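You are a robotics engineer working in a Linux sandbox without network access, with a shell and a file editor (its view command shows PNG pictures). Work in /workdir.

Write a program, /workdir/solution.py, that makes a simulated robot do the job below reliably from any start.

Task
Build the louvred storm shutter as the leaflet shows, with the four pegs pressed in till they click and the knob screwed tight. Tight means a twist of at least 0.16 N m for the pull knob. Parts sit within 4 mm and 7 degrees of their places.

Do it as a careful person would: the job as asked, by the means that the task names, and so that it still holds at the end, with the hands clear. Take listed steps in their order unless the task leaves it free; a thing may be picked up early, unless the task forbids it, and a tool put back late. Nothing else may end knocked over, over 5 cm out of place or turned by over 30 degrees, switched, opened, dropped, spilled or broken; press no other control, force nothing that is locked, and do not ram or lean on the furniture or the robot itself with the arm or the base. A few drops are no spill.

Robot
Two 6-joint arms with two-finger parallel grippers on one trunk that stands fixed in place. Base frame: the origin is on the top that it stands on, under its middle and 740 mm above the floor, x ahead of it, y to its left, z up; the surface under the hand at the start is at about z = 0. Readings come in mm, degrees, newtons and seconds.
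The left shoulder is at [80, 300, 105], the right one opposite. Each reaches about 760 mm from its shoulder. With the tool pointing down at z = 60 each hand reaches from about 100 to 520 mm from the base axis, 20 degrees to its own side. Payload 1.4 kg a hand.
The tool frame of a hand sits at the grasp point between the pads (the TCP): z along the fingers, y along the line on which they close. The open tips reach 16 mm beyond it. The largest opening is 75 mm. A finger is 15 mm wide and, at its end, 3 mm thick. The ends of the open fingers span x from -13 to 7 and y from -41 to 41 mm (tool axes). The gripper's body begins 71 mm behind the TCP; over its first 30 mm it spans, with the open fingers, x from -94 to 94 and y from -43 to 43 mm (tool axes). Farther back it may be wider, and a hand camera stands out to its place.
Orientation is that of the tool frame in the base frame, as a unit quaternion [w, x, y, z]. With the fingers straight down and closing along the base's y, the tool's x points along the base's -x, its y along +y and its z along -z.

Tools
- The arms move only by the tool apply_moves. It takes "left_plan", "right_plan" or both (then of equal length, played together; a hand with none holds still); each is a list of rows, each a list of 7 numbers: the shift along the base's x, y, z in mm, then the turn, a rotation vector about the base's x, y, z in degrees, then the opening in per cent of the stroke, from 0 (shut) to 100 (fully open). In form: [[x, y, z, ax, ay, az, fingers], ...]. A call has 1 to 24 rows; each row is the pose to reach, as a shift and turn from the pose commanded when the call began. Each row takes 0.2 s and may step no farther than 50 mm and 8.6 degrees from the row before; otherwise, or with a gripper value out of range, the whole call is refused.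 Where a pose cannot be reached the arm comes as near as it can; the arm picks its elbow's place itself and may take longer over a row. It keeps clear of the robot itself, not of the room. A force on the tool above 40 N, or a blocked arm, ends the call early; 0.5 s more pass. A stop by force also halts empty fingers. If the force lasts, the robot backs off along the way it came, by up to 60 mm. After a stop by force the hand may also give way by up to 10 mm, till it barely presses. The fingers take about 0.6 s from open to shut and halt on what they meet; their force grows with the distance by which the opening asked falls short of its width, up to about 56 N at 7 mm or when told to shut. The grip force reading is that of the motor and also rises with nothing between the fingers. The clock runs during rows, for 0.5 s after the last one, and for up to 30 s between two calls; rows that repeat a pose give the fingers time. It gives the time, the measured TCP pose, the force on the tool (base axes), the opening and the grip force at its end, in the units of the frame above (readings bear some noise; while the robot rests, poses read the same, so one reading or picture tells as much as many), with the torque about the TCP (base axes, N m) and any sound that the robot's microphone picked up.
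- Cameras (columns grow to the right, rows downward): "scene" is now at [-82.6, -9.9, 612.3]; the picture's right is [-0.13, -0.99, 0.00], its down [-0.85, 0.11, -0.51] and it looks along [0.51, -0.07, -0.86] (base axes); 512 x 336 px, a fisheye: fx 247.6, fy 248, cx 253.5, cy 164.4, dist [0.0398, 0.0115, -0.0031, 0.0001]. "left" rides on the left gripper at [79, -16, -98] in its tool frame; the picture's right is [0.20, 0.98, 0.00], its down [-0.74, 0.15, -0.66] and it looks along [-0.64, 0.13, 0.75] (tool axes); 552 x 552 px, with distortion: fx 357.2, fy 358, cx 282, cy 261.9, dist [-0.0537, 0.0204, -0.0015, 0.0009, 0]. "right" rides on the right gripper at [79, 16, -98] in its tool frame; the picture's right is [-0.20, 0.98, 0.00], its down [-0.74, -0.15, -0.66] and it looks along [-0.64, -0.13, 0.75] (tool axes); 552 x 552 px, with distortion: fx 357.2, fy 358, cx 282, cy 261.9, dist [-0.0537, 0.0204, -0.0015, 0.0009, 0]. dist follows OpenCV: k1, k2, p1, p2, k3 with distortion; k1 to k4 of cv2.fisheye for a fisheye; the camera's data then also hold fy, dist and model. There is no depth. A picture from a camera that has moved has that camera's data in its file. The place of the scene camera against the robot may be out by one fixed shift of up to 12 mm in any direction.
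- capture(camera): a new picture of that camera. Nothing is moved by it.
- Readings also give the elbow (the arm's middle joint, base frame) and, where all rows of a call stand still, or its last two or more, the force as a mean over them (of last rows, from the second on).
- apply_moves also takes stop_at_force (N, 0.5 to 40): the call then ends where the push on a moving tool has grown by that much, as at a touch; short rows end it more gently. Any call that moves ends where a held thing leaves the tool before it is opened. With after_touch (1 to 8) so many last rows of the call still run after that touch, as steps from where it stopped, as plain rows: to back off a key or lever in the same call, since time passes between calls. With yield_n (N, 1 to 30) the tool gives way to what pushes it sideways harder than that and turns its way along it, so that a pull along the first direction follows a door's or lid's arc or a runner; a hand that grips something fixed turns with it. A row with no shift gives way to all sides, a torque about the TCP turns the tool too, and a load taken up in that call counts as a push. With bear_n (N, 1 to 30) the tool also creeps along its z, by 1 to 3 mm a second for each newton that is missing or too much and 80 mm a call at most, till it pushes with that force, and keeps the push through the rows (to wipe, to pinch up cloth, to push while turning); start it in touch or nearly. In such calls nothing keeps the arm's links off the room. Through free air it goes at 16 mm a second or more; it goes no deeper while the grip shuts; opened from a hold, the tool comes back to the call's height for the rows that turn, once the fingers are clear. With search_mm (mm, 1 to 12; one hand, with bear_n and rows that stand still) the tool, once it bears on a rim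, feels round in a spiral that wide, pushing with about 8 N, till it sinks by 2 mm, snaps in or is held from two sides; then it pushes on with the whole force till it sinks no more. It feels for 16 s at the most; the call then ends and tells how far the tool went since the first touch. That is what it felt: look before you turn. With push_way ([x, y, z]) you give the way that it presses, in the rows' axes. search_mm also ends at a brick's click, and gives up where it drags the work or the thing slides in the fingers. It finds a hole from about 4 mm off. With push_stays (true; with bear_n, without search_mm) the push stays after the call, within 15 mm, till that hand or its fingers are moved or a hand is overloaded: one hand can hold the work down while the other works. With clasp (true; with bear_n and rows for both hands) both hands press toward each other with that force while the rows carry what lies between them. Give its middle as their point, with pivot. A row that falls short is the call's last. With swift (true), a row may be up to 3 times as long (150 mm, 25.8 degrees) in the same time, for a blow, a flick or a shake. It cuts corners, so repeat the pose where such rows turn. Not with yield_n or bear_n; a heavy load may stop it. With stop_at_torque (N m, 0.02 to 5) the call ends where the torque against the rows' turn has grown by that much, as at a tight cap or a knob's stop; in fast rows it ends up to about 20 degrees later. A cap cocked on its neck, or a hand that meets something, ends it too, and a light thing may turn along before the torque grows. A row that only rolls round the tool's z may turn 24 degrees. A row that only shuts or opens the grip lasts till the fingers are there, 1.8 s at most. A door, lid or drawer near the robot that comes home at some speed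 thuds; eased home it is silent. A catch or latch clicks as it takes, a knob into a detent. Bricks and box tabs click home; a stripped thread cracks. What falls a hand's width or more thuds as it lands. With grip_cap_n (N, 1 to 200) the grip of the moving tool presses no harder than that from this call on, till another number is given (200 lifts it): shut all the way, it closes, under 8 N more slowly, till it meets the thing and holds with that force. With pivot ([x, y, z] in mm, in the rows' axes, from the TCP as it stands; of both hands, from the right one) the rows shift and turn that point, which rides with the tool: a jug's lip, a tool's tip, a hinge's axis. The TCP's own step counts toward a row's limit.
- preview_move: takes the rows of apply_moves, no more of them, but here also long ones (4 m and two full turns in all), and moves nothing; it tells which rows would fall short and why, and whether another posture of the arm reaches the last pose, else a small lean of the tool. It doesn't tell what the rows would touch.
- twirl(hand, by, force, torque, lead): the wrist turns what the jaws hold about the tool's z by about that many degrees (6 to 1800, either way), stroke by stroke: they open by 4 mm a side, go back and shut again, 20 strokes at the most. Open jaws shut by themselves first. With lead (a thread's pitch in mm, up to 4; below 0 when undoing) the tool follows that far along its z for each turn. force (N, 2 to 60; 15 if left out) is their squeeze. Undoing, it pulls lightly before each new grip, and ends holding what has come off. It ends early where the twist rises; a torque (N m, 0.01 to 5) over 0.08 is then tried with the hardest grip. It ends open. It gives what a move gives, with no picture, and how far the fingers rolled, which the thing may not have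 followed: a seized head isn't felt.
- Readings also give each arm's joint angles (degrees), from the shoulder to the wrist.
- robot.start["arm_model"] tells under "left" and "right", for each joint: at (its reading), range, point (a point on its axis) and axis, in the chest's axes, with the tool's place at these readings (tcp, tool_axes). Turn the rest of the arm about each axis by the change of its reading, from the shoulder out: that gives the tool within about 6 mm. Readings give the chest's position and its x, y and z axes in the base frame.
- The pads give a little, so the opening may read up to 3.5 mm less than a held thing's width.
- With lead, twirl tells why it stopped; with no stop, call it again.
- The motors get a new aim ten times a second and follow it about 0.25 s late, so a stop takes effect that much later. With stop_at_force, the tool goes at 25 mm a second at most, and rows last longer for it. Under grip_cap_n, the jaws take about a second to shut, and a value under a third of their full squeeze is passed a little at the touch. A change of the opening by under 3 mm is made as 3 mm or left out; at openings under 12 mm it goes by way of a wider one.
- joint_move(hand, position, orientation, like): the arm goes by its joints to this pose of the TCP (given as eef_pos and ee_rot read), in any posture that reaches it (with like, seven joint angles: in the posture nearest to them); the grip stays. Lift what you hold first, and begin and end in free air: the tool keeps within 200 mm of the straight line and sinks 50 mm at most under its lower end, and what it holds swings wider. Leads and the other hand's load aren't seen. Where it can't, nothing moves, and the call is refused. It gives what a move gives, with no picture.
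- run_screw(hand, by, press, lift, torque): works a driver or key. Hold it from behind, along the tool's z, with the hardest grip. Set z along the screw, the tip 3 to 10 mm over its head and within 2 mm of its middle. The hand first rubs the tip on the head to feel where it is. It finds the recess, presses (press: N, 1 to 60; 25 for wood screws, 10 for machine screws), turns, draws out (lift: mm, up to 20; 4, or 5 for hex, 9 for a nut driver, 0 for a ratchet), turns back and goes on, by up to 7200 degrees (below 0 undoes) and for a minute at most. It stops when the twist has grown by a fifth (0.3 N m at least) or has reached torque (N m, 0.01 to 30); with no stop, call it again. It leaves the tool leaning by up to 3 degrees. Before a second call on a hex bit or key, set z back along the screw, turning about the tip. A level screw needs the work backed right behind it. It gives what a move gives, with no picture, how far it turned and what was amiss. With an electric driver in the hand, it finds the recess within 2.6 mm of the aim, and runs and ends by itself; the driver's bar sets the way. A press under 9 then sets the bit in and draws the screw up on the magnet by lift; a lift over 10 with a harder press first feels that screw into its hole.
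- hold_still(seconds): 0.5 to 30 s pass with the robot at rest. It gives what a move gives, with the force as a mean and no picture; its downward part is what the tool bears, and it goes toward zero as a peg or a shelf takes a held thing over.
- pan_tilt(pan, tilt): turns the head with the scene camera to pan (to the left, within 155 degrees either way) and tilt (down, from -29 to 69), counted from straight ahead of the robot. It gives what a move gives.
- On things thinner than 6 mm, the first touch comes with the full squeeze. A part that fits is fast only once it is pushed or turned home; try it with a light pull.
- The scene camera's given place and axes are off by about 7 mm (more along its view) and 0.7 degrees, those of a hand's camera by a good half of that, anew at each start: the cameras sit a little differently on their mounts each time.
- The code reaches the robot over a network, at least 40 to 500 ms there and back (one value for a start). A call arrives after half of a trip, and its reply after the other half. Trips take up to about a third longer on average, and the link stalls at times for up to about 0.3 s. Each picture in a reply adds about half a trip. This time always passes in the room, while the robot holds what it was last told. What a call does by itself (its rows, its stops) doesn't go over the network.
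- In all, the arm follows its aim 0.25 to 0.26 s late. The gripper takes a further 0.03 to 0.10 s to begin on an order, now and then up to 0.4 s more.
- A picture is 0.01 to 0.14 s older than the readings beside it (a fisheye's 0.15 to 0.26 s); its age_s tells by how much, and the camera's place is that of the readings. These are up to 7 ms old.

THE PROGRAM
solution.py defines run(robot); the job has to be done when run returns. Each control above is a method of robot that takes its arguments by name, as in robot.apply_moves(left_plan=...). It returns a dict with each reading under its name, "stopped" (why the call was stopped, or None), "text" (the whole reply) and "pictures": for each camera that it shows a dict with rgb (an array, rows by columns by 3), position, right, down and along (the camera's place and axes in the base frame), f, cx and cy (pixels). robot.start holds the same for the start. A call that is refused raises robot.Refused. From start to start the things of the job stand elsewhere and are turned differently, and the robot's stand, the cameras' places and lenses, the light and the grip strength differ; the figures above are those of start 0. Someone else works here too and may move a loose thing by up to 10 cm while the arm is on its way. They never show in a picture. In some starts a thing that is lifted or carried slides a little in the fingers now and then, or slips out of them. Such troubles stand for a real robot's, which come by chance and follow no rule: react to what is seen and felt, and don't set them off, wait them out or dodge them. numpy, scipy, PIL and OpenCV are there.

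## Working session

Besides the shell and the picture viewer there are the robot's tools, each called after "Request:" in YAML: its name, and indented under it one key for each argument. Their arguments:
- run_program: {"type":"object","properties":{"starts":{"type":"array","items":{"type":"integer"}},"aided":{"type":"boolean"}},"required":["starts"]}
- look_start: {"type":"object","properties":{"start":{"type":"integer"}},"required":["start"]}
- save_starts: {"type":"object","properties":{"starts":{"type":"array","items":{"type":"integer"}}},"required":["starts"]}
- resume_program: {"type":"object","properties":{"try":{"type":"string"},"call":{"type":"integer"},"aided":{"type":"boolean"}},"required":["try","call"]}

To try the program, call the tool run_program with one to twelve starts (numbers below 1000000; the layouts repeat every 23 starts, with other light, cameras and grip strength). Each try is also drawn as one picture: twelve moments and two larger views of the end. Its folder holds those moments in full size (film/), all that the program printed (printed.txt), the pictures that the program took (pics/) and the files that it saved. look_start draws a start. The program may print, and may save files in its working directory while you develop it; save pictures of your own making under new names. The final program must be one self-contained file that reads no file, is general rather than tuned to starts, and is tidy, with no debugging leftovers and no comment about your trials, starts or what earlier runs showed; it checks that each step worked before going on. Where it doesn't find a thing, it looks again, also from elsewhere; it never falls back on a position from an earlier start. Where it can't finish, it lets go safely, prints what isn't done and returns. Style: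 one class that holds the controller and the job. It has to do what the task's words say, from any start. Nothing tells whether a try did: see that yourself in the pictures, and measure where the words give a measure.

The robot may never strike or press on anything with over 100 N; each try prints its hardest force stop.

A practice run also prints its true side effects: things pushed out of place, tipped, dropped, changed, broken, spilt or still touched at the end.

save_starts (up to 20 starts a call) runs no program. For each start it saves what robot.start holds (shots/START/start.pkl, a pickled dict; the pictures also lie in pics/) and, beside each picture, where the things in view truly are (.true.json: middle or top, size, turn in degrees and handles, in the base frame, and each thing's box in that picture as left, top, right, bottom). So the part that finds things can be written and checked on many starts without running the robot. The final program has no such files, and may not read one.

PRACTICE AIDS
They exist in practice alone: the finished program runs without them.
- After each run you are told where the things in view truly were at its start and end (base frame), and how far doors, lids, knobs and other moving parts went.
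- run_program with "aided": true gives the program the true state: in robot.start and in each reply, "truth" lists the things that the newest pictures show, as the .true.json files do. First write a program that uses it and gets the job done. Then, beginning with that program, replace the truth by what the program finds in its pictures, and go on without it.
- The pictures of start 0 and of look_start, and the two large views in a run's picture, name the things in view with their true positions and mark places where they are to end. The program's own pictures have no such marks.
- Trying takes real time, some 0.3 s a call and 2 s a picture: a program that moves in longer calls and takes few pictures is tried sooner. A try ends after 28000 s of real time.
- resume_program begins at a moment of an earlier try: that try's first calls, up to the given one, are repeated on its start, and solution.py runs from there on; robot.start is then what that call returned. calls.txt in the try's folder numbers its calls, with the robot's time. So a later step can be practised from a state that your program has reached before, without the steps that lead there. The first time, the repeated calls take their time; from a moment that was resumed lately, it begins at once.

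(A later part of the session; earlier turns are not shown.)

```bash
cd /workdir/dev; cat p5_motion.py p6_seeing.py
```

```text
# ---------------------------------------------------------------- the controller and the job

class Setback(Exception):
    """A step did not work out; the job takes stock and has another go."""


class Place:
    """Where a part is taken or let go: its equivalent poses there, and the shift that lifts it away."""

    def __init__(self, kind, pose, away=60 * Z):
        if kind.round and abs(pose[2, 2]) < 0.9:
            pose = pose_of(pose[:3, 3], Z, pose[:3, 2])
        self.kind, self.pose, self.poses, self.away = kind, pose, pose @ kind.turns, away


class Seat(Place):
    """Where a part belongs (home); it is let go so many millimetres short of that."""

    def __init__(self, name, kind, home, up, short, lift):
        super().__init__(kind, shift(up * short) @ home, up * lift)
        self.name, self.home, self.up, self.part = name, home, up, None


class ShutterBuilder:
    """Finds the parts, moves the arms and builds the shutter."""

    def __init__(self, robot):
        self.robot, self.random = robot, np.random.default_rng(0)
        self.arms = [Arm(hand) for hand in HANDS]
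        self.things, self.seats = [Thing(TRUNK, np.eye(4))], []
        self.frame, self.bench, self.last_seen = None, np.ones(MAP.shape[:2], bool), {}
        self.balances, self.grippers, self.slots = {}, {}, []
        self.pans, self.scene_error = itertools.cycle((0, -20, 15)), 0.0
        self.take_readings(robot.start)

    # ------------------------------------------------------------ moving

    def take_readings(self, reply):
        for arm in self.arms:
            arm.read(np.delete(reply[arm.hand + "_joint angles"], 2), reply[arm.hand + "_width"])
        return reply

    def other(self, arm):
        return self.arms[arm is self.arms[0]]

    def reset_aim(self, arm):
        """Makes the arm's command known exactly, by sending it to where it is."""
        arm.aim = forward(arm.hand, arm.q + arm.lag(arm.q, np.zeros(6)))
        x, y, z, w = Rotation.from_matrix(arm.aim[:3, :3]).as_quat().tolist()
        try:
            self.take_readings(self.robot.joint_move(hand=arm.hand, position=arm.aim[:3, 3].tolist(),
                                                     orientation=[w, x, y, z], like=np.insert(arm.q, 2, 0).tolist()))
            arm.aim_known = True
        except self.robot.Refused:
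            pass

    def play(self, arm, aims, **options):
        """Commands these joint angles, one set a row, and gives the last reply."""
        poses = [forward(arm.hand, q) for q in aims]
        while poses:
            steps = [gap(arm.aim, T) for T in poses[:24]]
            steps = list(itertools.takewhile(lambda step: length(step[3:]) < 110, steps))
            rows = [[*step.tolist(), arm.opening / 0.75] for step in steps]
            reply = self.take_readings(self.robot.apply_moves(**{arm.hand + "_plan": rows}, **options))
            arm.aim, poses = poses[len(rows) - 1], poses[len(rows):]
            if reply["stopped"] or "out of reach" in reply["text"]:
                arm.aim, arm.aim_known = forward(arm.hand, arm.q), False
                arm.barred.append(arm.q)
                raise Setback(f"the {arm.hand} arm was stopped: {reply['stopped'] or 'out of reach'}")
        return reply

    def sweep(self, arm, aims, pace=1.0, **options):
        """Eases the command along these joint angles; at pace 1 the rows are as long as they may be."""
        aims = [joints_for(arm.hand, arm.aim), *aims]
        fine = np.vstack([aims[0]] + [np.linspace(a, b, int(np.abs(b - a).max() / 2) + 2)[1:]
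                                      for a, b in zip(aims, aims[1:])])
        poses = [forward(arm.hand, q) for q in fine]
        sizes = [max(length(step[:3]) / 44, length(step[3:]) / 7) for step in map(gap, poses, poses[1:])]
        progress = np.cumsum([0, *np.maximum(sizes, np.abs(np.diff(fine, axis=0)).max(1) / 9) + 1e-6])
        t = np.linspace(0, 1, math.ceil(1.5 * progress[-1] / pace) + 1)[1:]
        at = progress[-1] * np.append(t * t * (3 - 2 * t), 1)
        return self.play(arm, np.column_stack([np.interp(at, progress, column) for column in fine.T]), **options)

    def follow(self, arm, path, pace=1.0, free=True):
        """Takes the joints through the path, each one commanded ahead by its friction."""
        aims, last = [], arm.q
        lead = joints_for(arm.hand, arm.aim) - arm.q
        for q in path:
            moving = np.abs(q - last) > 0.07
            arm.way = np.where(moving, np.sign(q - last), arm.way)
            lead, last = np.where(moving, arm.lag(q, arm.way), lead), np.where(moving, q, last)
            aims.append(last + lead)
        reply = self.sweep(arm, aims, pace)
        if free:
            arm.learn_lag(path[-1], moving)
        return reply

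    def glide(self, arm, goal, pace=0.3, free=True):
        """Takes the tool along a straight line."""
        start = arm.pose()
        step = gap(start, goal)
        count = math.ceil(max(length(step[:3]) / 4, length(step[3:]) / 1.5, 1))
        path = [arm.joints(nudged(start, step * (n + 1) / count)) for n in range(count)]
        if min(map(joint_room, path)) < min(1.0, joint_room(arm.q) - 1):
            raise Setback(f"the {arm.hand} arm cannot reach")
        return self.follow(arm, path, pace, free)

    def settle(self, arm, goal, tolerance=0.8):
        """Brings the tool to within so many millimetres of the goal; a degree counts as three of them."""
        for _ in range(6):
            step = gap(arm.pose(), goal)
            if max(length(step[:3]), 3 * length(step[3:])) < tolerance:
                return True
            self.glide(arm, goal, 0.5)
        return False

    def grip(self, arm, opening, **options):
        """Sets the fingers' opening (mm), with the joints' commands slack so that the arm stays put."""
        arm.opening = opening
        self.play(arm, [arm.q + arm.lag(arm.q, np.zeros(6))] * 4, **options)

    # ------------------------------------------------------------ finding ways

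    def room(self, arm, without=(), alone=False):
        loads = [each.load for each in self.arms]
        other = self.other(arm)
        balls = None if alone else other.balls(other.q, other.width, other.cargo())
        return Room(arm, [thing for thing in self.things if thing not in loads and thing not in without], balls)

    def route(self, arm, goal, room):
        """Joint angles that lead to the goal well clear of everything, or None."""
        width, load, ends = arm.opening if not arm.load else arm.width, arm.cargo(), (arm.q, goal)
        tight = [(forward(arm.hand, q)[:3, 3], room.clearance(q, width, load)) for q in ends]
        weights = np.array([1.0, 1.0, 0.8, 0.45, 0.4, 0.3])

        def clear(a, b):
            for q in np.linspace(a, b, int(np.abs((b - a) * weights).sum() / 2.5) + 2)[1:]:
                place = forward(arm.hand, q)[:3, 3]
                if joint_room(q) < min(4, joint_room(a), joint_room(b)) - 0.5:
                    return False
                eased = [(length(place - end), end[2], clearance) for end, clearance in tight]
                if place[2] < min(110, *(z + 0.3 * far - 6 for far, z, _ in eased)):
                    return False
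                if room.clearance(q, width, load) < min(30, *(gap + 0.15 * far - 4 for far, _, gap in eased)):
                    return False
            return True

        nodes = [*ends] + [q - np.array(lift) for q in ends
                           for lift in ([0, 7, 0, 0, 0, 0], [0, 18, 0, -8, 0, 0], [0, 35, -8, -20, 0, 0])]
        nodes += [np.array([q[0], -40, 115, 65, 90, roll]) for q in ends for roll in (arm.q[5], goal[5])]
        for _ in range(30):
            nodes.append(arm.q + (goal - arm.q) * self.random.uniform(size=6)
                         + self.random.normal([0, -20, 0, 0, 0, 0], [15, 15, 20, 20, 20, 20]))
        nodes = np.array(nodes[:2] + [q for q in nodes[2:] if joint_room(q) > 4])
        costs = cdist(nodes * weights, nodes * weights) + 3
        path = cheapest_path(costs, lambda a, b: costs[a, b] if clear(nodes[a], nodes[b]) else math.inf, 300)
        return None if path is None else nodes[path[1:]]

    def travel(self, arm, goal, together=False):
        """Takes the arm to these joint angles; the other arm makes way unless the two work together."""
        if joint_room(goal) < 1:
            raise Setback(f"the {arm.hand} arm cannot reach")
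        if not together:
            self.make_way(arm, goal)
        path = self.route(arm, goal, self.room(arm))
        if path is None and not together:
            self.park(self.other(arm), [arm.q, goal])
            path = self.route(arm, goal, self.room(arm))
        if path is None:
            raise Setback(f"the {arm.hand} arm finds no free way")
        self.follow(arm, path, free=arm.aim_known)
        if not arm.aim_known:
            self.reset_aim(arm)

    def apart(self, arm, postures, other_q):
        """The least distance between the arm in these postures and the other arm in that one."""
        other = self.other(arm)
        mine = np.vstack([arm.balls(q, arm.width, arm.cargo()) for q in postures])
        return between(mine, other.balls(other_q, other.width, other.cargo()))

    def make_way(self, arm, goal):
        if self.apart(arm, [goal], self.other(arm).q) < 80:
            self.park(self.other(arm), [arm.q, goal])

    def park(self, arm, postures=()):
        """Folds the arm up, out of the way of the other one in these postures."""
        for azimuth in (0, -35, -70, 35):
            goal = np.array([azimuth, -40, 115, 65, 90, 0.0])
            if not len(postures) or self.apart(self.other(arm), postures, goal) > 80:
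                path = self.route(arm, goal, self.room(arm))
                if path is not None:
                    self.follow(arm, path)
                    return

    def ease(self, arm, tools):
        """For an array of tool poses: how awkward they are by the joints' limits and the bench alone; inf if barred."""
        q = arm.joints(tools, rough=True)
        body = BODY_BALLS * [1, -SIDE[arm.hand], 1, 1]
        height = (tools[..., 2, :3] @ body[:, :3].T + tools[..., 2, 3:] - body[:, 3]).min(-1)
        slack = np.where((height > 0) & (tools[..., 2, 2] < 0), joint_room(q), 0)
        return np.where(slack > 4, 15 / np.maximum(slack, 1) + (q[..., 5] / 150) ** 2, np.inf)

    def effort(self, arm, room, T, aways, width):
        """How awkward it is to work at the tool pose T and to leave by these shifts; inf where it cannot be done."""
        tools = np.array([shift(away) @ T for away in (np.zeros(3), *aways)])
        awkward = self.ease(arm, tools).max()
        if awkward == math.inf:
            return math.inf
        postures = arm.joints(tools, rough=True)
        clearance = min(room.clearance(q, width) for q in postures)
        if clearance < -2:
            return math.inf
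        barred = sum(6 * math.exp(-length(postures[0] - q) / 20) for q in arm.barred)
        return awkward + (2 / (1 + clearance) if clearance > 0 else 2 - 3 * clearance) + barred

    # ------------------------------------------------------------ measuring with the hands' cameras

    def gripper(self, arm):
        key = arm.hand, round(arm.width)
        if key not in self.grippers:
            self.grippers[key] = Shape("dark", gripper_solids(*key), 2.0)
        return self.grippers[key]

    def photograph(self, arm):
        data = self.robot.capture(camera=arm.hand)["pictures"][arm.hand]
        picture = Picture(data, arm.pose() @ arm.mount, self.balances.get(arm.hand))
        self.balances[arm.hand] = picture.balance
        return picture

    def find_mount(self, arm, picture):
        """Places the camera on its gripper by the fingers' outline, the camera's place being the better known."""
        mount = picture.pose = nominal_mount(arm.hand)
        lever = carried(-mount[:3, 3])
        doubt = lever @ spread(mount, 4, 0.3) @ lever.T
        starts = np.vstack([np.zeros(3), 6 * np.eye(3), -6 * np.eye(3)])
        fits = [picture.fit(self.gripper(arm), np.eye(4), doubt, reach=30, start=shift(s)) for s in starts]
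        best = max(fits, key=lambda fit: fit.count)
        best = picture.fit(self.gripper(arm), np.eye(4), doubt, reach=6, start=best.pose)
        arm.mount = inverse(best.pose) @ mount
        picture.pose = arm.pose() @ arm.mount
        return best.count > 80

    def screens(self, picture, thing):
        """The shapes and poses of whatever may hide a part of the thing."""
        eye, near = picture.pose[:3, 3], []
        sight = unit(thing.pose[:3, 3] - eye)
        for each in self.things:
            to = each.pose[:3, 3] - eye
            if (each is not thing and each.shape not in (TRUNK, WALL, HOLDER, REST)
                    and length(cross(to, sight)) < each.shape.radius + thing.shape.radius):
                near.append((each.shape, each.pose))
        return near + [(self.gripper(arm), arm.pose()) for arm in self.arms]

    def best_fit(self, picture, thing, doubt, tries=16):
        """Fits the thing from its pose and, while that is poor, from others that the doubt allows."""
        others, scale = self.screens(picture, thing), [1, 1, 1] + [thing.shape.radius / 80] * 3
        mm = math.sqrt(np.linalg.eigvalsh(doubt * np.outer(scale, scale))[-1])
        pixels = mm * picture.K[0, 0] / length(thing.pose[:3, 3] - picture.pose[:3, 3])
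        reach = min(max(2.5 * pixels, 7.0), 30.0)
        fit = picture.fit(thing.shape, thing.pose, doubt, others, reach)
        for _ in range(min(int(pixels / 1.5), tries)):
            if fit.share > 0.8 and fit.count > thing.shape.enough:
                break
            start = nudged(thing.pose, self.random.multivariate_normal(np.zeros(6), doubt))
            fit = max(fit, picture.fit(thing.shape, thing.pose, doubt, others, reach, start), key=Fit.worth)
        return fit

    def measure(self, arm, picture, thing, doubt, share=0.55):
        """Fits the thing in a hand's picture, and divides the correction between it and the arm's errors.

        doubt is the covariance of the thing's own pose. Gives the fit, or None if the thing is not there.
        """
        slopes = arm.slopes(thing.pose[:3, 3]) * (thing is not arm.load)
        total = slopes @ arm.doubt @ slopes.T + doubt
        fit = self.best_fit(picture, thing, total)
        if fit.share < share or fit.count < thing.shape.enough:
            return None
        seen = inverse(picture.pose) @ fit.pose
        for _ in range(2):
            pull = np.linalg.solve(total, gap(thing.pose, picture.pose @ seen))
            if thing is not self.frame:
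                thing.pose, thing.sure = nudged(thing.pose, doubt @ pull), True
            for each in self.arms:
                if each.load is thing:
                    each.hold = inverse(each.pose()) @ thing.pose
            arm.correct(-arm.doubt @ slopes.T @ pull)
            picture.pose = arm.pose() @ arm.mount
        gain = fit.evidence @ np.linalg.inv(np.eye(6) + total @ fit.evidence)
        arm.doubt -= arm.doubt @ slopes.T @ gain @ slopes @ arm.doubt
        arm.doubt = (arm.doubt + arm.doubt.T) / 2
        return fit

    def see_frame(self, arm, picture):
        return self.measure(arm, picture, self.frame, spread(self.frame.pose, 0.15, 0.04))

    def see_load(self, arm, picture):
        """Measures how the load sits in the fingers, between whose pads it can slide and turn."""
        T = arm.pose()
        lever = carried(arm.load.pose[:3, 3] - apply(T, PAD))
        for loose in (1, 4):
            doubt = lever @ spread(T, [2 * loose, 0.3, 2 * loose], [0.6, 2 * loose, 0.4]) @ lever.T
            if self.measure(arm, picture, arm.load, doubt):
                return
        raise Setback(f"the {arm.hand} camera does not make out the {arm.load.shape.name} in the hand")

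    def viewpoint(self, arm, point, distance, avoid=()):
        """Joint angles from which the hand's camera has a free view of the point, or None."""
        camera = [shift(-Z * distance * far) @ turn(Y * 20) @ shift(-arm.mount[:3, 3]) for far in (1.0, 1.3, 1.7)]
        tools = combined(shift(point), fan(Z, range(0, 360, 30)), fan(Y, (-5, -20, -35, -50, -65)), DOWN,
                         fan(Z, range(0, 360, 45)), camera)
        postures, sights = arm.joints(tools, rough=True), point - (tools @ arm.mount)[:, :3, 3]
        far = np.linalg.norm(sights, axis=1)
        costs = 4 * far / distance + 4 * sights[:, 2] / far + np.linalg.norm(postures - arm.q, axis=1) / 100
        for used in avoid:
            costs += 3 * np.exp(-np.linalg.norm(postures - used, axis=1) / 50)
        usable, room = np.flatnonzero(joint_room(postures) > 8), self.room(arm, alone=True)
        big = [thing for thing in self.things if thing.shape in (LEAFLET, TRUNK, FRAME)]
        for n in usable[np.argsort(costs[usable])][:200]:
            if (all(thing.shape.hit(thing.pose, point - sights[n], sights[n:n + 1] / far[n])[0][0] > far[n] - 3
                    for thing in big) and room.clearance(postures[n], arm.width, arm.cargo()) > 35):
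                return postures[n]
        return None

    def calibrate(self, arm):
        """Learns the camera's mount and the arm's errors from several views of the frame."""
        used, good, mounted = [], 0, False
        for distance in (300, 230, 260, 200, 330, 280, 240):
            goal = self.viewpoint(arm, self.frame.pose[:3, 3] + RAIL_TOP * Z, distance, used)
            if goal is None:
                continue
            used.append(goal)
            self.travel(arm, goal)
            picture = self.photograph(arm)
            mounted = mounted or self.find_mount(arm, picture)
            good += mounted and self.see_frame(arm, picture) is not None
            if good == 3:
                return
        raise Setback(f"the {arm.hand} camera does not make out the frame")

    # ------------------------------------------------------------ finding things

    def all_of(self, kind):
        return [thing for thing in self.things if thing.shape is kind]

    def loose(self, kind):
        """The known parts of a kind that are neither in their seats nor in a hand."""
        taken = [seat.part for seat in self.seats] + [arm.load for arm in self.arms]
        return [part for part in self.all_of(kind) if part not in taken]

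    def forget(self, part):
        self.things.remove(part)
        self.last_seen[part.shape] = part.pose[:3, 3]

    def plan_view(self, picture, colour, level):
        """A map of how surely the cells at this height show the colour where no known thing accounts for it."""
        cells, eye = MAP + level * Z, picture.pose[:3, 3]
        pixels = picture.project(cells)
        shown = picture.shows(pixels, 1) & self.bench & (np.linalg.norm(cells - eye, axis=2) < 3 * (eye[2] - level))
        view = np.where(shown, picture.sample(picture.mask(colour), pixels), np.float32(0.15))
        marked = (view > 0.2) & (colour != "wood")
        balls = np.vstack([arm.balls(arm.q, arm.width)[0 if picture.fisheye else TOOL_BALLS:] for arm in self.arms])
        points, centres = cells[marked], balls[:, :3] - eye
        ahead = (points - eye) @ centres.T / np.linalg.norm(points - eye, axis=1)[:, None]
        covered = ((ahead > 0) & ((centres ** 2).sum(1) - ahead ** 2 < (balls[:, 3] + 3) ** 2)).any(1)
        for thing in self.things:
            if thing.shape in (LEAFLET, TRUNK):
                covered |= picture.hidden(points, [(thing.shape, thing.pose)], 0, 12 if thing.shape is LEAFLET else 25)
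            elif thing.shape.colour == colour:
                covered |= picture.hidden(points, [(thing.shape, thing.pose)], -200, 4)
        view[marked] *= ~covered
        return view

    def matches(self, view, kind, rest):
        """For each cell of the map: how well the kind's outline fits there at best, and at which heading."""
        scores, headings = np.zeros_like(view), np.zeros_like(view)
        x, y, wide, high = cv2.boundingRect(cv2.erode((view > 0.4).astype(np.uint8), np.ones((2, 2))))
        border = int(kind.radius / CELL / 2) + 10
        window = np.s_[max(y - border, 0):y + high + border, max(x - border, 0):x + wide + border]
        for yaw in np.arange(-90, 270 if kind is PEG else 90, max(2.5, 400 / kind.radius)) if wide else ():
            score = cv2.filter2D(view[window], -1, kind.footprint(turn(Z * yaw) @ rest, CELL))
            headings[window][score > scores[window]] = yaw
            scores[window] = np.maximum(scores[window], score)
        return scores, headings

    def make_out(self, arm, picture, kind, place):
        """The part that a hand's picture shows at a place on the map, on the bench or on something; or None."""
        eye, spot, trials = picture.pose[:3, 3], place[:3, 3], []
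        rise = (eye - spot) / (eye[2] - spot[2])
        for lift, yaw, rest in itertools.product((0, 14, RAIL_TOP), range(0, 360, 60 if kind is KNOB else 360), kind.rests):
            pose = turn(Z * (yaw + heading(place[:3, 0]))) @ rest
            pose[:3, 3] = spot + rise * (rest[2, 3] + lift - spot[2])
            thing = Thing(kind, pose)
            doubt = thing.doubt(4 if kind.round else 7)
            doubt[:3, :3] += np.outer(rise, rise) * (8 if lift else 1) ** 2
            fit = self.best_fit(picture, thing, doubt, 3)
            trials.append((fit.worth() * (0.9 if lift else 1), len(trials), thing, doubt, fit))
            if fit.share > 0.8 and fit.count > kind.enough:
                break
        thing, doubt, fit = max(trials)[2:]
        return thing if fit.share > 0.55 and self.measure(arm, picture, thing, doubt) else None

    def spot(self, picture, kind, arm=None):
        """Adds the missing things of a kind that a picture shows: roughly, or closely in one from the arm."""
        if len(self.all_of(kind)) == kind.count:
            return
        rest = kind.rests[0]
        corners = apply(rest, kind.corners)
        level = rest[2, 3] if kind in PARTS else corners[:, 2].max()
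        scores, headings = self.matches(self.plan_view(picture, "bright" if kind is RACK else kind.colour, level), kind, rest)
        for _ in range(kind.count + 3):
            cell = np.unravel_index(scores.argmax(), scores.shape)
            if scores[cell] < 0.27 or len(self.all_of(kind)) == kind.count:
                return
            place = shift(MAP[cell]) @ turn(Z * headings[cell])
            thing = self.make_out(arm, picture, kind, shift(level * Z) @ place) if arm else Thing(kind, place @ rest)
            local, margin = apply(inverse(place), MAP)[..., :2], 8 if arm else 20
            if thing is None:
                scores[np.linalg.norm(local, axis=2) < 4 + kind.radius / 6] = 0
            else:
                thing.score = scores[cell]
                scores[((local > corners.min(0)[:2] - margin) & (local < corners.max(0)[:2] + margin)).all(2)] = 0
                self.things.append(thing)

    def overview(self):
        """A picture of the whole bench from the scene camera, with the arms raised out of its way."""
        for arm in self.arms:
            if self.frame is None:
                self.follow(arm, [arm.q - [0, 20 * (arm.q[1] > 0), 0, 0, 0, 0], RAISED])
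            else:
                self.travel(arm, RAISED)
        self.robot.pan_tilt(pan=next(self.pans), tilt=56)
        self.robot.hold_still(seconds=0.5)
        data = self.robot.capture(camera="scene")["pictures"]["scene"]
        return Picture(data, pose_of(data["position"], data["right"], data["along"]))

    def find_room(self, picture):
        """Finds the bench's ends, with the wall at the right one, and the leaflet that stands at its back."""
        self.things, self.bench = self.things[:1], np.ones_like(self.bench)
        wood = self.plan_view(picture, "wood", 0)[(MAP[:, 0, 0] > 150) & (MAP[:, 0, 0] < 600)].mean(0)
        ends = MAP[0, np.convolve(wood > 0.5, np.ones(9), "same") > 4, 1]
        if len(ends) < 2:
            raise Setback("the bench is not to be seen")
        self.bench = (MAP[..., 1] > ends[0] + 10) & (MAP[..., 1] < ends[-1] - 10)
        self.things.append(Thing(WALL, shift(ends[0] * Y)))
        white = (self.plan_view(picture, "white", 0) > 0.5) & (MAP[..., 0] > 380)
        white = cv2.morphologyEx(white.astype(np.uint8), cv2.MORPH_OPEN, np.ones((5, 5)))
        hulls = [cv2.convexHull(each) for each in cv2.findContours(white, cv2.RETR_EXTERNAL, cv2.CHAIN_APPROX_NONE)[0]]
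        if hulls:
            columns, rows = cv2.approxPolyDP(max(hulls, key=cv2.contourArea), 5, True)[:, 0].T
            corners = MAP[rows, columns]
            a, b = max(zip(corners, np.roll(corners, -1, 0)), key=lambda edge: edge[1][1] - edge[0][1])
            if length(b - a) > 250:
                self.things.append(Thing(LEAFLET, pose_of((a + b) / 2, a - b, Z)))

    def find_frame(self, picture):
        """Places the frame on the bench, and gives by how much the camera has it too high."""
        self.spot(picture, FRAME)
        for frame in self.all_of(FRAME):
            rise = unit(picture.pose[:3, 3] - frame.pose[:3, 3])
            doubt = spread(frame.pose, 6, [0.5, 0.5, 3])
            doubt[:3, :3] += np.outer(rise, rise) * 15 ** 2
            fit = self.best_fit(picture, frame, doubt)
            if fit.share > 0.4:
                self.frame, frame.pose = frame, pose_of(fit.pose[:3, 3] * [1, 1, 0], fit.pose[:3, 0], Z)
                self.things += [Thing(BATTENS, frame.pose), Thing(STUD, frame.pose)]
                return fit.pose[2, 3]
        raise Setback("the frame is not to be seen")

    def survey(self):
        """Finds the room, the frame and whatever else the scene camera shows."""
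        picture = self.overview()
        if self.frame is None:
            self.find_room(picture)
            self.scene_error = self.find_frame(picture)
        picture.pose[2, 3] -= self.scene_error
        for kind in (STRIP, PEG, KNOB, BLOCK, REST) + (() if self.slots else (RACK,)):
            self.spot(picture, kind)

    def unpack(self, rack):
        """Takes note of the single slats in the rack and of their holder."""
        self.things.remove(rack)
        self.slots = [rack.pose @ slot for slot in RACK_SLOTS]
        self.things += [Thing(HOLDER, rack.pose)] + [Thing(SLAT, slot) for slot in self.slots]

    def look_at(self, point, distance, target=None):
        """Looks at a point with a free hand's camera, and brings the things round it up to date."""
        arms = sorted((arm for arm in self.arms if not arm.load), key=lambda arm: length(point - arm_base(arm.hand)))
        for arm in arms:
            goal = self.viewpoint(arm, point, distance, arm.views[-2:])
            if goal is not None:
                break
        else:
            return
        self.travel(arm, goal)
        arm.views.append(goal)
        picture = self.photograph(arm)
        self.see_frame(arm, picture)
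        for thing in [thing for kind in (RACK, *PARTS, BLOCK) for thing in self.loose(kind)]:
            middle = thing.pose[None, :3, 3]
            plain = (picture.shows(picture.project(middle), 60)[0] and length(middle - point) < 200
                     and not picture.hidden(middle + 5 * Z, self.screens(picture, thing), 12, 3)[0])
            if thing is target or plain and (thing.shape.round or thing.shape is BLOCK):
                vague = thing.shape in (STRIP, PEG, KNOB) and not thing.sure
                if not vague and self.measure(arm, picture, thing, thing.doubt(3 if thing.sure else 8)):
                    if thing.shape is RACK:
                        self.unpack(thing)
                elif thing.shape is not BLOCK:
                    self.forget(thing)
        for kind in PARTS if self.slots else PARTS[1:]:
            self.spot(picture, kind, arm)
        for slat in [Thing(SLAT, slot) for slot in self.slots]:
            if (len(self.all_of(SLAT)) < SLAT.count and all(length(gap(slat.pose, each.pose)[:3]) > 15 for each in self.all_of(SLAT))
                    and self.measure(arm, picture, slat, slat.doubt(3))):
                self.things.append(slat)

    def seek(self, kind):
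        """Looks for a missing part: where one was last, then from above, then close up all over the bench."""
        known = len(self.loose(kind))
        points = [point + 10 * Z for point in MAP[60:380:95, 50::100][self.bench[60:380:95, 50::100]]]
        near = self.last_seen.get(kind, self.frame.pose[:3, 3] + 150 * X) * [1, 1, 0] + 10 * Z
        for point in [near, None, near + RAIL_TOP * Z, *sorted(points, key=lambda point: length(point - near))]:
            if point is None:
                self.survey()
            else:
                self.look_at(point, 280)
            if len(self.loose(kind)) > known:
                return
        raise Setback(f"a {kind.name} is nowhere to be seen")
```

```bash
cd /workdir/dev; cat p7_job.py p8_build.py
```

```text
    # ------------------------------------------------------------ planning how a part gets to its seat

    def tools_at(self, place, grasp):
        """The tool poses for a grasp at a place; a round part is only ever held with level jaws."""
        tools = place.poses @ grasp.pose
        return tools[np.abs(tools[:, 2, 1]) < 0.13] if place.kind.round else tools

    def best_tool(self, arm, room, place, grasp):
        """The easiest tool pose for a grasp at a place: (effort, pose)."""
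        tools, best = self.tools_at(place, grasp), (math.inf, None)
        awkward = self.ease(arm, tools)
        for n in np.argsort(awkward):
            if awkward[n] >= best[0]:
                break
            T = tools[n]
            if isinstance(place, Seat):
                effort = self.effort(arm, room, T, [place.away], grasp.width + 6)
            else:
                effort = self.effort(arm, room, T, [place.away, -55 * T[:3, 2]], grasp.opening)
            best = min(best, (effort, T), key=lambda option: option[0])
        return best

    def free_places(self, part, count):
        """Places picked at random where the part can lie on the bench, well apart from everything."""
        kind, places = part.shape, []
        room = Room(None, [thing for thing in self.things if thing is not part])
        outline = kind.points[::1 + len(kind.points) // 40]
        for _ in range(15 * count):
            row, column = self.random.integers([50, 0], [330, MAP.shape[1]])
            rest = kind.rests[0] if kind.round else kind.rests[self.random.integers(len(kind.rests))]
            pose = shift(MAP[row, column] + 1.0 * Z) @ turn(Z * self.random.uniform(0, 360)) @ rest
            reach = min(length(pose[:3, 3] - arm_base(hand)) for hand in HANDS)
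            if (reach < 480 and self.bench[row, np.clip(column + np.array([-90, 90]), 0, MAP.shape[1] - 1)].all()
                    and room.distances(apply(pose, outline)).min() > 35):
                places.append(Place(kind, pose))
                if len(places) == count:
                    break
        return places

    def meeting(self, kind, giver, given, taker, taken):
        """How one hand can offer its part to the other: (effort, the giver's tool pose, the taker's grasp)."""
        random, options = np.random.default_rng(1), []
        offers = np.tile(np.eye(4), (3000, 1, 1))
        offers[:, :3, :3] = Rotation.random(3000, random).as_matrix()
        offers[:, :3, 3] = random.uniform([200, -130, 140], [400, 130, 220], (3000, 3))
        slack = np.minimum(*(joint_room(giver.joints(offers @ shift(-back * Z), rough=True)) for back in (0, 50)))
        offers, slack = offers[slack > 10], slack[slack > 10]
        fingers = tool_balls(giver.hand, given.opening, given.pose)
        for pose in kind.turns @ taken.pose:
            if between(fingers, tool_balls(taker.hand, taken.opening + 6, pose)) > 22:
                tools = offers @ inverse(given.pose) @ pose
                both = np.minimum.reduce([slack] + [joint_room(taker.joints(tools @ shift(-back * Z), rough=True))
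                                                    for back in (0, 60)])
                options += [(20 / both[n], offers[n], tools[n], pose) for n in np.flatnonzero(both > 10)]
        rooms = [self.room(arm, self.loose(kind), alone=True) for arm in (giver, taker)]
        for effort, offer, tool, pose in sorted(options, key=lambda option: option[0])[:40]:
            giving, taking = giver.joints(offer, rough=True), taker.joints(tool, rough=True)
            if (rooms[0].clearance(giving, given.width, (kind, inverse(given.pose))) > 35
                    and rooms[1].clearance(taking, taken.opening) > 35
                    and between(giver.balls(giving, given.opening), taker.balls(taking, taken.opening + 6)) > 20):
                return effort, offer, Grasp(pose, taken.width, taken.cost, taken.final)
        return math.inf, None, None

    def plan(self, part, seat, relays):
        """The cheapest chain of holds (arm, grasp) and places from where the part is to its seat: (cost, chain)."""
        kind = part.shape
        holder = next((arm for arm in self.arms if arm.load is part), None)
        places = [Place(kind, part.pose), seat, *self.free_places(part, relays)]
        holds = [(holder, Grasp(inverse(holder.hold), holder.grasp.width, 0, holder.grasp.final))] if holder else []
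        holds += itertools.product(self.arms, kind.grasps)
        nodes, rooms = places + holds, {arm: self.room(arm, [part], alone=True) for arm in self.arms}
        poses, spots = np.array([place.poses for place in places]), np.array([place.pose[:3, 3] for place in places])
        detours = (cdist(spots, spots[:2]).sum(1) - length(spots[1] - spots[0])) / 500
        costs = np.full((len(nodes), len(nodes)), np.inf)
        for n, (arm, grasp) in enumerate(holds, len(places)):
            tools = poses @ grasp.pose
            usable = (tools[..., 2, 2] < 0) & ((np.abs(tools[..., 2, 1]) < 0.13) | (not kind.round))
            awkward = np.full(usable.shape, np.inf)
            awkward[usable] = self.ease(arm, tools[usable])
            costs[:len(places), n] = awkward.min(1) + grasp.cost
            costs[n, :len(places)] = awkward.min(1) + detours + 3
            costs[n, 1] = awkward[1].min() if grasp.final else np.inf
            for m, (taker, taken) in enumerate(holds, len(places)):
                if taker is not arm and not kind.round:
                    costs[n, m] = 5 + taken.cost + 6 * (kind is STRIP and taken.final)
        if holder:
            costs[0], costs[:, len(places)] = np.inf, np.inf
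            costs[0, len(places)] = 0.01

        def checked_cost(a, b):
            if min(a, b) >= len(places):
                return costs[a, b] + self.meeting(kind, *nodes[a], *nodes[b])[0]
            if a == 0 and holder:
                return costs[a, b]
            place, (arm, grasp) = nodes[min(a, b)], nodes[max(a, b)]
            effort = self.best_tool(arm, rooms[arm], place, grasp)[0]
            return effort + (grasp.cost if a < b else 0 if place is seat else detours[b] + 3)

        path = cheapest_path(costs, checked_cost, 500)
        if path is None:
            return math.inf, []
        return sum(costs[edge] for edge in zip(path, path[1:])), [nodes[n] for n in path]

    def best_plan(self, parts, seat):
        """The part that gets to the seat most easily, and its chain; places on the bench are tried if need be."""
        options = []
        for relays in (0, 120, 400):
            options += [(*self.plan(part, seat, relays), part) for part in parts]
            cost, chain, part = min(options, key=lambda option: option[0])
            if cost < (math.inf if relays else 12 if seat.kind is SLAT else 7):
                return part, chain
        raise Setback(f"no hand can bring a {seat.kind.name} to its seat")

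    # ------------------------------------------------------------ taking, passing on and putting down

    def close_on(self, arm, part, grasp):
        """Shuts the fingers on the part, which comes to lie square between the pads."""
        self.grip(arm, 0)
        if not grasp.width - 4.5 < arm.width < grasp.width + 2:
            self.grip(arm, grasp.opening)
            part.sure = False
            raise Setback(f"the {arm.hand} hand closed to {arm.width:.1f} mm on a part of {grasp.width:.0f} mm")
        hold = inverse(arm.pose()) @ part.pose
        hold = max(hold @ part.shape.turns, key=lambda T: np.trace(T[:3, :3] @ grasp.pose[:3, :3]))
        across = hold[:3, :3] @ grasp.pose[:3, 1]
        hold = shift(PAD) @ turn(np.degrees(cross(across, Y))) @ shift(-PAD) @ hold
        hold[1, 3] = inverse(grasp.pose)[1, 3]
        arm.load, arm.hold, arm.grasp = part, hold, grasp
        arm.carry()

    def let_go(self, arm, opening):
        arm.load = None
        self.grip(arm, opening)

    def reach_for(self, arm, part, grasp, standoffs, together=False):
        """Brings the open fingers round the part, looking at it from each standoff; grasp is in its frame."""
        for standoff, mm in zip(standoffs, (3, 1)):
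            goal = part.pose @ grasp @ shift(-standoff * Z)
            if standoff == standoffs[0]:
                self.travel(arm, arm.joints(goal), together)
            else:
                self.glide(arm, goal, 0.6)
            before = part.pose
            if not self.measure(arm, self.photograph(arm), part, part.doubt(mm)):
                part.sure = False
                raise Setback(f"the {part.shape.name} is not where it was")
            if part.shape.round and abs(before[2, 2]) < 0.9:
                part.pose = pose_of(part.pose[:3, 3], Z, part.pose[:3, 2]) @ turn(
                    Z * heading((inverse(Place(part.shape, before).pose) @ before)[:3, 0]))
        self.glide(arm, part.pose @ grasp)
        self.settle(arm, part.pose @ grasp, 1.0)

    def pick(self, arm, part, grasp):
        place = Place(part.shape, part.pose)
        T = self.best_tool(arm, self.room(arm, [part], alone=True), place, grasp)[1]
        part.pose, arm.opening = place.pose, grasp.opening
        self.reach_for(arm, part, inverse(place.pose) @ T, (60, 25))
        self.close_on(arm, part, grasp)
        self.glide(arm, shift(place.away) @ arm.pose(), free=False)
        self.see_load(arm, self.photograph(arm))

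    def put_down(self, arm, place):
        part, grasp = arm.load, Grasp(inverse(arm.hold), arm.grasp.width)
        T = self.best_tool(arm, self.room(arm, alone=True), place, grasp)[1]
        goal = T @ arm.hold
        self.travel(arm, arm.joints(shift(40 * Z) @ T))
        self.see_load(arm, self.photograph(arm))
        T = goal @ inverse(arm.hold)
        T[2, 3] -= min(apply(T, TIP_CORNERS)[:, 2].min(), 0) + 1
        self.glide(arm, T, 0.25, free=False)
        self.let_go(arm, grasp.opening)
        part.pose, part.sure = shift(-Z * part.lowest()) @ part.pose, False
        self.glide(arm, arm.pose() @ shift(-55 * Z), 0.5)
        self.measure(arm, self.photograph(arm), part, part.doubt(3), 0.7)

    def hand_over(self, giver, taken):
        taker, part = self.other(giver), giver.load
        given = Grasp(inverse(giver.hold), giver.grasp.width)
        _, offer, taken = self.meeting(part.shape, giver, given, taker, taken)
        self.travel(giver, giver.joints(offer))
        self.grip(giver, 0)
        self.see_load(giver, self.photograph(giver))
        taker.opening = taken.opening + 6
        self.reach_for(taker, part, taken.pose, (60, 25), together=True)
        self.close_on(taker, part, taken)
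        self.let_go(giver, given.opening + 2)
        self.glide(giver, giver.pose() @ shift(-50 * Z), 0.6)
        self.see_load(taker, self.photograph(taker))

    def candidates(self, kind):
        """Loose parts of a kind that a hand's camera has seen closely; it looks for one if there is none."""
        for _ in range(kind.count + 4):
            if kind is SLAT and not self.slots:
                racks = self.all_of(RACK)
                self.look_at(racks[0].pose[:3, 3] + 40 * Z, 280, racks[0]) if racks else self.survey()
                continue
            parts = sorted(self.loose(kind), key=lambda part: part.pose[1, 3])[:1 if kind is SLAT else None]
            unsure = [part for part in parts if not part.sure]
            if not parts:
                self.seek(kind)
            elif unsure:
                self.look_at(unsure[0].pose[:3, 3], 200 if kind.round else 290, unsure[0])
                if unsure[0] in self.things and not unsure[0].sure:
                    self.forget(unsure[0])
            else:
                return parts
        raise Setback(f"no {kind.name} is to be made out")

    def fetch(self, seat):
        """Gets a part for the seat into a hand that can put it there: (arm, the part's pose on letting go)."""
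        for _ in range(8):
            holder = next((arm for arm in self.arms if arm.load), None)
            part, chain = self.best_plan([holder.load] if holder else self.candidates(seat.kind), seat)
            if not holder:
                self.pick(chain[1][0], part, chain[1][1])
            elif chain[2] is seat:
                return holder, self.best_tool(holder, self.room(holder, alone=True), seat, chain[1][1])[1] @ holder.hold
            elif isinstance(chain[2], Place):
                self.put_down(holder, chain[2])
            else:
                self.hand_over(holder, chain[2][1])
        raise Setback(f"the {seat.kind.name} does not come to hand as it should")

    # ------------------------------------------------------------ seating the parts

    def line_up(self, arm, goal, tolerance):
        """Brings the load to the goal by eye."""
        for _ in range(5):
            picture = self.photograph(arm)
            self.see_load(arm, picture)
            seen = self.see_frame(arm, picture)
            corners = arm.load.shape.corners
            miss = np.linalg.norm(apply(arm.load.pose, corners) - apply(goal, corners), axis=1).max()
            print('  miss', round(miss, 1), gap(arm.load.pose, goal))
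            self.settle(arm, goal @ inverse(arm.hold), 0.6)
            if seen and miss < tolerance:
                return
        raise Setback(f"the {arm.load.shape.name} does not line up")

    def lower(self, arm, goal, up, pace=0.25):
        """Takes the load to the goal, and gives by how much it stays short of it."""
        self.glide(arm, goal @ inverse(arm.hold), pace, free=False)
        print('  lowered', gap(goal, arm.load.pose))
        return (arm.load.pose[:3, 3] - goal[:3, 3]) @ up

    def deepest(self, arm, home, up, opening, least):
        """How far short of home the load has to be let go, for the fingers to open freely."""
        room = self.room(arm, alone=True)
        return next((short for short in np.arange(least, 20, 0.5)
                     if room.clearance(arm.joints(shift(up * short) @ home @ inverse(arm.hold)), opening) > 1), 20)

    def check_seated(self, arm, part, home, mm):
        """Looks how far the part that belongs at home is off it: (shift, turn) in the frame's axes."""
        picture = self.photograph(arm)
        self.see_frame(arm, picture)
        part.pose = home
        if not self.measure(arm, picture, part, part.doubt(mm)):
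            part.sure = False
            raise Setback(f"the {part.shape.name} is not in its seat")
        off = gap(inverse(self.frame.pose) @ home, inverse(self.frame.pose) @ part.pose)
        print('  seated', off)
        return off

    def insert_slat(self, arm, seat, goal):
        slat, up = arm.load, seat.up
        home = seat.home @ inverse(seat.pose) @ goal
        self.travel(arm, arm.joints(shift(up * 85) @ home @ inverse(arm.hold)))
        self.line_up(arm, shift(up * 64) @ home, 4)
        for short in (34, self.deepest(arm, home, up, 12, 5)):
            if self.lower(arm, shift(up * short) @ home, up) > 6:
                self.lower(arm, shift(up * 64) @ home, up)
                raise Setback("the slat does not go into its slots")
        self.let_go(arm, 14)
        self.glide(arm, shift(up * 50) @ arm.pose(), 0.5)
        self.check_seated(arm, slat, home, 1.5)
        seat.part = slat

    def lay_strip(self, arm, seat, goal):
        strip = arm.load
        home = seat.home @ inverse(seat.pose) @ goal
        self.travel(arm, arm.joints(shift(Z * 45) @ home @ inverse(arm.hold)))
        self.line_up(arm, shift(Z * 24) @ home, 6)
        self.line_up(arm, shift(Z * 14) @ home, 2)
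        short = self.deepest(arm, home, Z, 26, 0.5)
        print('  short', short)
        self.lower(arm, shift(Z * short) @ home, Z, 0.1)
        self.line_up(arm, shift(Z * short) @ home, 2)
        self.let_go(arm, 28)
        self.glide(arm, shift(Z * 45) @ arm.pose(), 0.5)
        self.check_seated(arm, strip, home, 1.5)
        seat.part = strip

    def start_peg(self, arm, seat, goal):
        """Stands the peg in its hole."""
        peg = arm.load
        home = seat.home @ inverse(seat.pose) @ goal
        self.travel(arm, arm.joints(shift(Z * 60) @ home @ inverse(arm.hold)))
        self.line_up(arm, shift(Z * 42) @ home, 8)
        for attempt in range(4):
            self.line_up(arm, shift(Z * 30) @ home, 1.2)
            if self.lower(arm, shift(Z * 13) @ home, Z, 0.08) < 5:
                break
            self.photograph(arm)
            self.lower(arm, shift(Z * 30) @ home, Z)
        else:
            raise Setback("the peg does not find its hole")
        self.photograph(arm)
        self.let_go(arm, 30)
        self.glide(arm, shift(Z * 15) @ arm.pose() @ shift(-30 * Z), 0.4)
        self.check_seated(arm, peg, shift(Z * 8) @ home, 4)
        seat.part = peg

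    def press_peg(self, seat):
        """Presses on the peg's head with shut fingertips, harder and harder till it clicks."""
        peg, options = seat.part, []
        top = seat.home[:3, 3] + 8 * Z
        tools = combined(shift(top), fan(Z, range(0, 360, 15)), fan(Y, (-11,)), DOWN, shift([-5, 0, -15]))
        for arm in self.arms:
            room = self.room(arm, [peg], alone=True)
            for T in tools:
                effort = self.effort(arm, room, T, [50 * Z], 0)
                if effort < math.inf:
                    J = carried(top - T[:3, 3]) @ jacobian(arm.hand, arm.joints(T))
                    options.append((effort + np.abs(J[2, 3:]).sum() * 5, len(options), arm, T))
        if not options:
            raise Setback("no hand can press the peg")
        arm, T = min(options)[2:]
        arm.opening = 30
        self.travel(arm, arm.joints(shift(Z * 50) @ T))
        picture = self.photograph(arm)
        self.see_frame(arm, picture)
        self.measure(arm, picture, peg, spread(peg.pose, [1, 1, 4], 2))
        proud = peg.pose[2, 3] - seat.home[2, 3]
        print('  proud', proud, gap(seat.home, peg.pose))
        arm.opening = 0
        self.glide(arm, shift(Z * (proud + 12)) @ T)
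        self.settle(arm, shift(Z * (proud + 5)) @ T)
        self.glide(arm, T, 0.1, free=False)
        q = arm.joints(T)
        J = carried(top - T[:3, 3]) @ jacobian(arm.hand, q)
        for newtons in (5, 10, 15, 20, 25, 30):
            lead = np.degrees(-newtons * np.degrees(J[2]) / 1000 / arm.STIFFNESS)
            reply = self.sweep(arm, [q + arm.lag(q, np.sign(lead) * (np.abs(lead) > 0.3)) + lead], 0.2)
            print('  press', newtons, gap(T, arm.pose()), reply[arm.hand + '_wrist_force'], reply.keys() if newtons == 5 else '')
            if 'click' in reply['text']:
                break
        self.sweep(arm, [q], 0.3)
        arm.opening = 0
        self.glide(arm, shift(Z * 20) @ T, free=False)
        arm.opening = 30
        self.glide(arm, shift(Z * 50) @ T, free=False)
        self.check_seated(arm, peg, seat.home @ inverse(Place(PEG, seat.home).pose) @ seat.home, 2)

    def fit_peg(self, arm, seat, goal):
        self.start_peg(arm, seat, goal)
        self.press_peg(seat)

    def screw_knob(self, arm, seat, goal):
        knob = arm.load
        home = seat.home @ inverse(seat.pose) @ goal
        self.travel(arm, arm.joints(shift(Z * 50) @ home @ inverse(arm.hold)))
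        self.line_up(arm, shift(Z * 30) @ home, 8)
        self.line_up(arm, shift(Z * 15) @ home, 1.2)
        self.lower(arm, shift(Z * 2) @ home, Z, 0.08)
        self.photograph(arm)
        for _ in range(3):
            reply = self.take_readings(self.robot.twirl(hand=arm.hand, by=1800, force=15, torque=0.25, lead=1.0))
            print('  twirl', reply['text'])
            self.photograph(arm)
            if reply['stopped']:
                break
        arm.load, arm.aim, arm.aim_known, arm.opening = None, forward(arm.hand, arm.q), False, 45
        self.glide(arm, shift(Z * 45) @ arm.pose(), free=False)
        self.check_seated(arm, knob, home, 3)
        seat.part = knob

    # ------------------------------------------------------------ the job

    def lay_out_seats(self):
        """The seats in the leaflet's order."""
        F, lean = self.frame.pose, turn(X * SLOT_LEAN)
        self.seats = [Seat(f"slat {n + 1}", SLAT, F @ shift([0, 102 - SLOT_PITCH * n, 23.9]) @ lean, (F @ lean)[:3, 2], 10, 75)
                      for n in range(SLAT.count)]
        self.seats += [Seat(f"cover strip {n + 1}", STRIP, F @ shift([x, 0, COMB_TOP + 6]) @ turn(Z * 90), Z, 5, 40)
                       for n, x in enumerate((89.25, -89.25))]
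        self.seats += [Seat(f"peg {n + 1}", PEG, F @ shift(hole + 19.6 * Z), Z, 13, 45) for n, hole in enumerate(PEG_HOLES)]
        self.seats += [Seat("knob", KNOB, F @ shift([0, 159, RAIL_TOP + 14]), Z, 5, 45)]

    def recover(self):
        """After a setback: notes a part that was lost, and gets the hands out of harm's way."""
        for arm in self.arms:
            if arm.load and arm.width < arm.grasp.width - 4.5:
                part, arm.load = arm.load, None
                self.forget(part)
            if arm.pose()[2, 3] < 100:
                try:
                    self.glide(arm, shift(50 * Z) @ arm.pose(), free=False)
                except Setback:
                    pass

    def fill(self, seat):
        arm, goal = self.fetch(seat)
        {SLAT: self.insert_slat, STRIP: self.lay_strip, PEG: self.fit_peg, KNOB: self.screw_knob}[seat.kind](arm, seat, goal)

    def persist(self, step, *arguments, tries=4):
        for left in reversed(range(tries)):
            try:
                return step(*arguments)
            except Setback as setback:
                print('SETBACK', setback)
                self.recover()
                if not left:
                    raise

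    def prepare(self):
        for arm in self.arms:
            self.reset_aim(arm)
        self.persist(self.survey)
        self.lay_out_seats()
        for arm in self.arms:
            self.persist(self.calibrate, arm)

    def build(self):
        self.prepare()
        for seat in self.seats:
            print(seat.name)
            self.persist(self.fill, seat)
```

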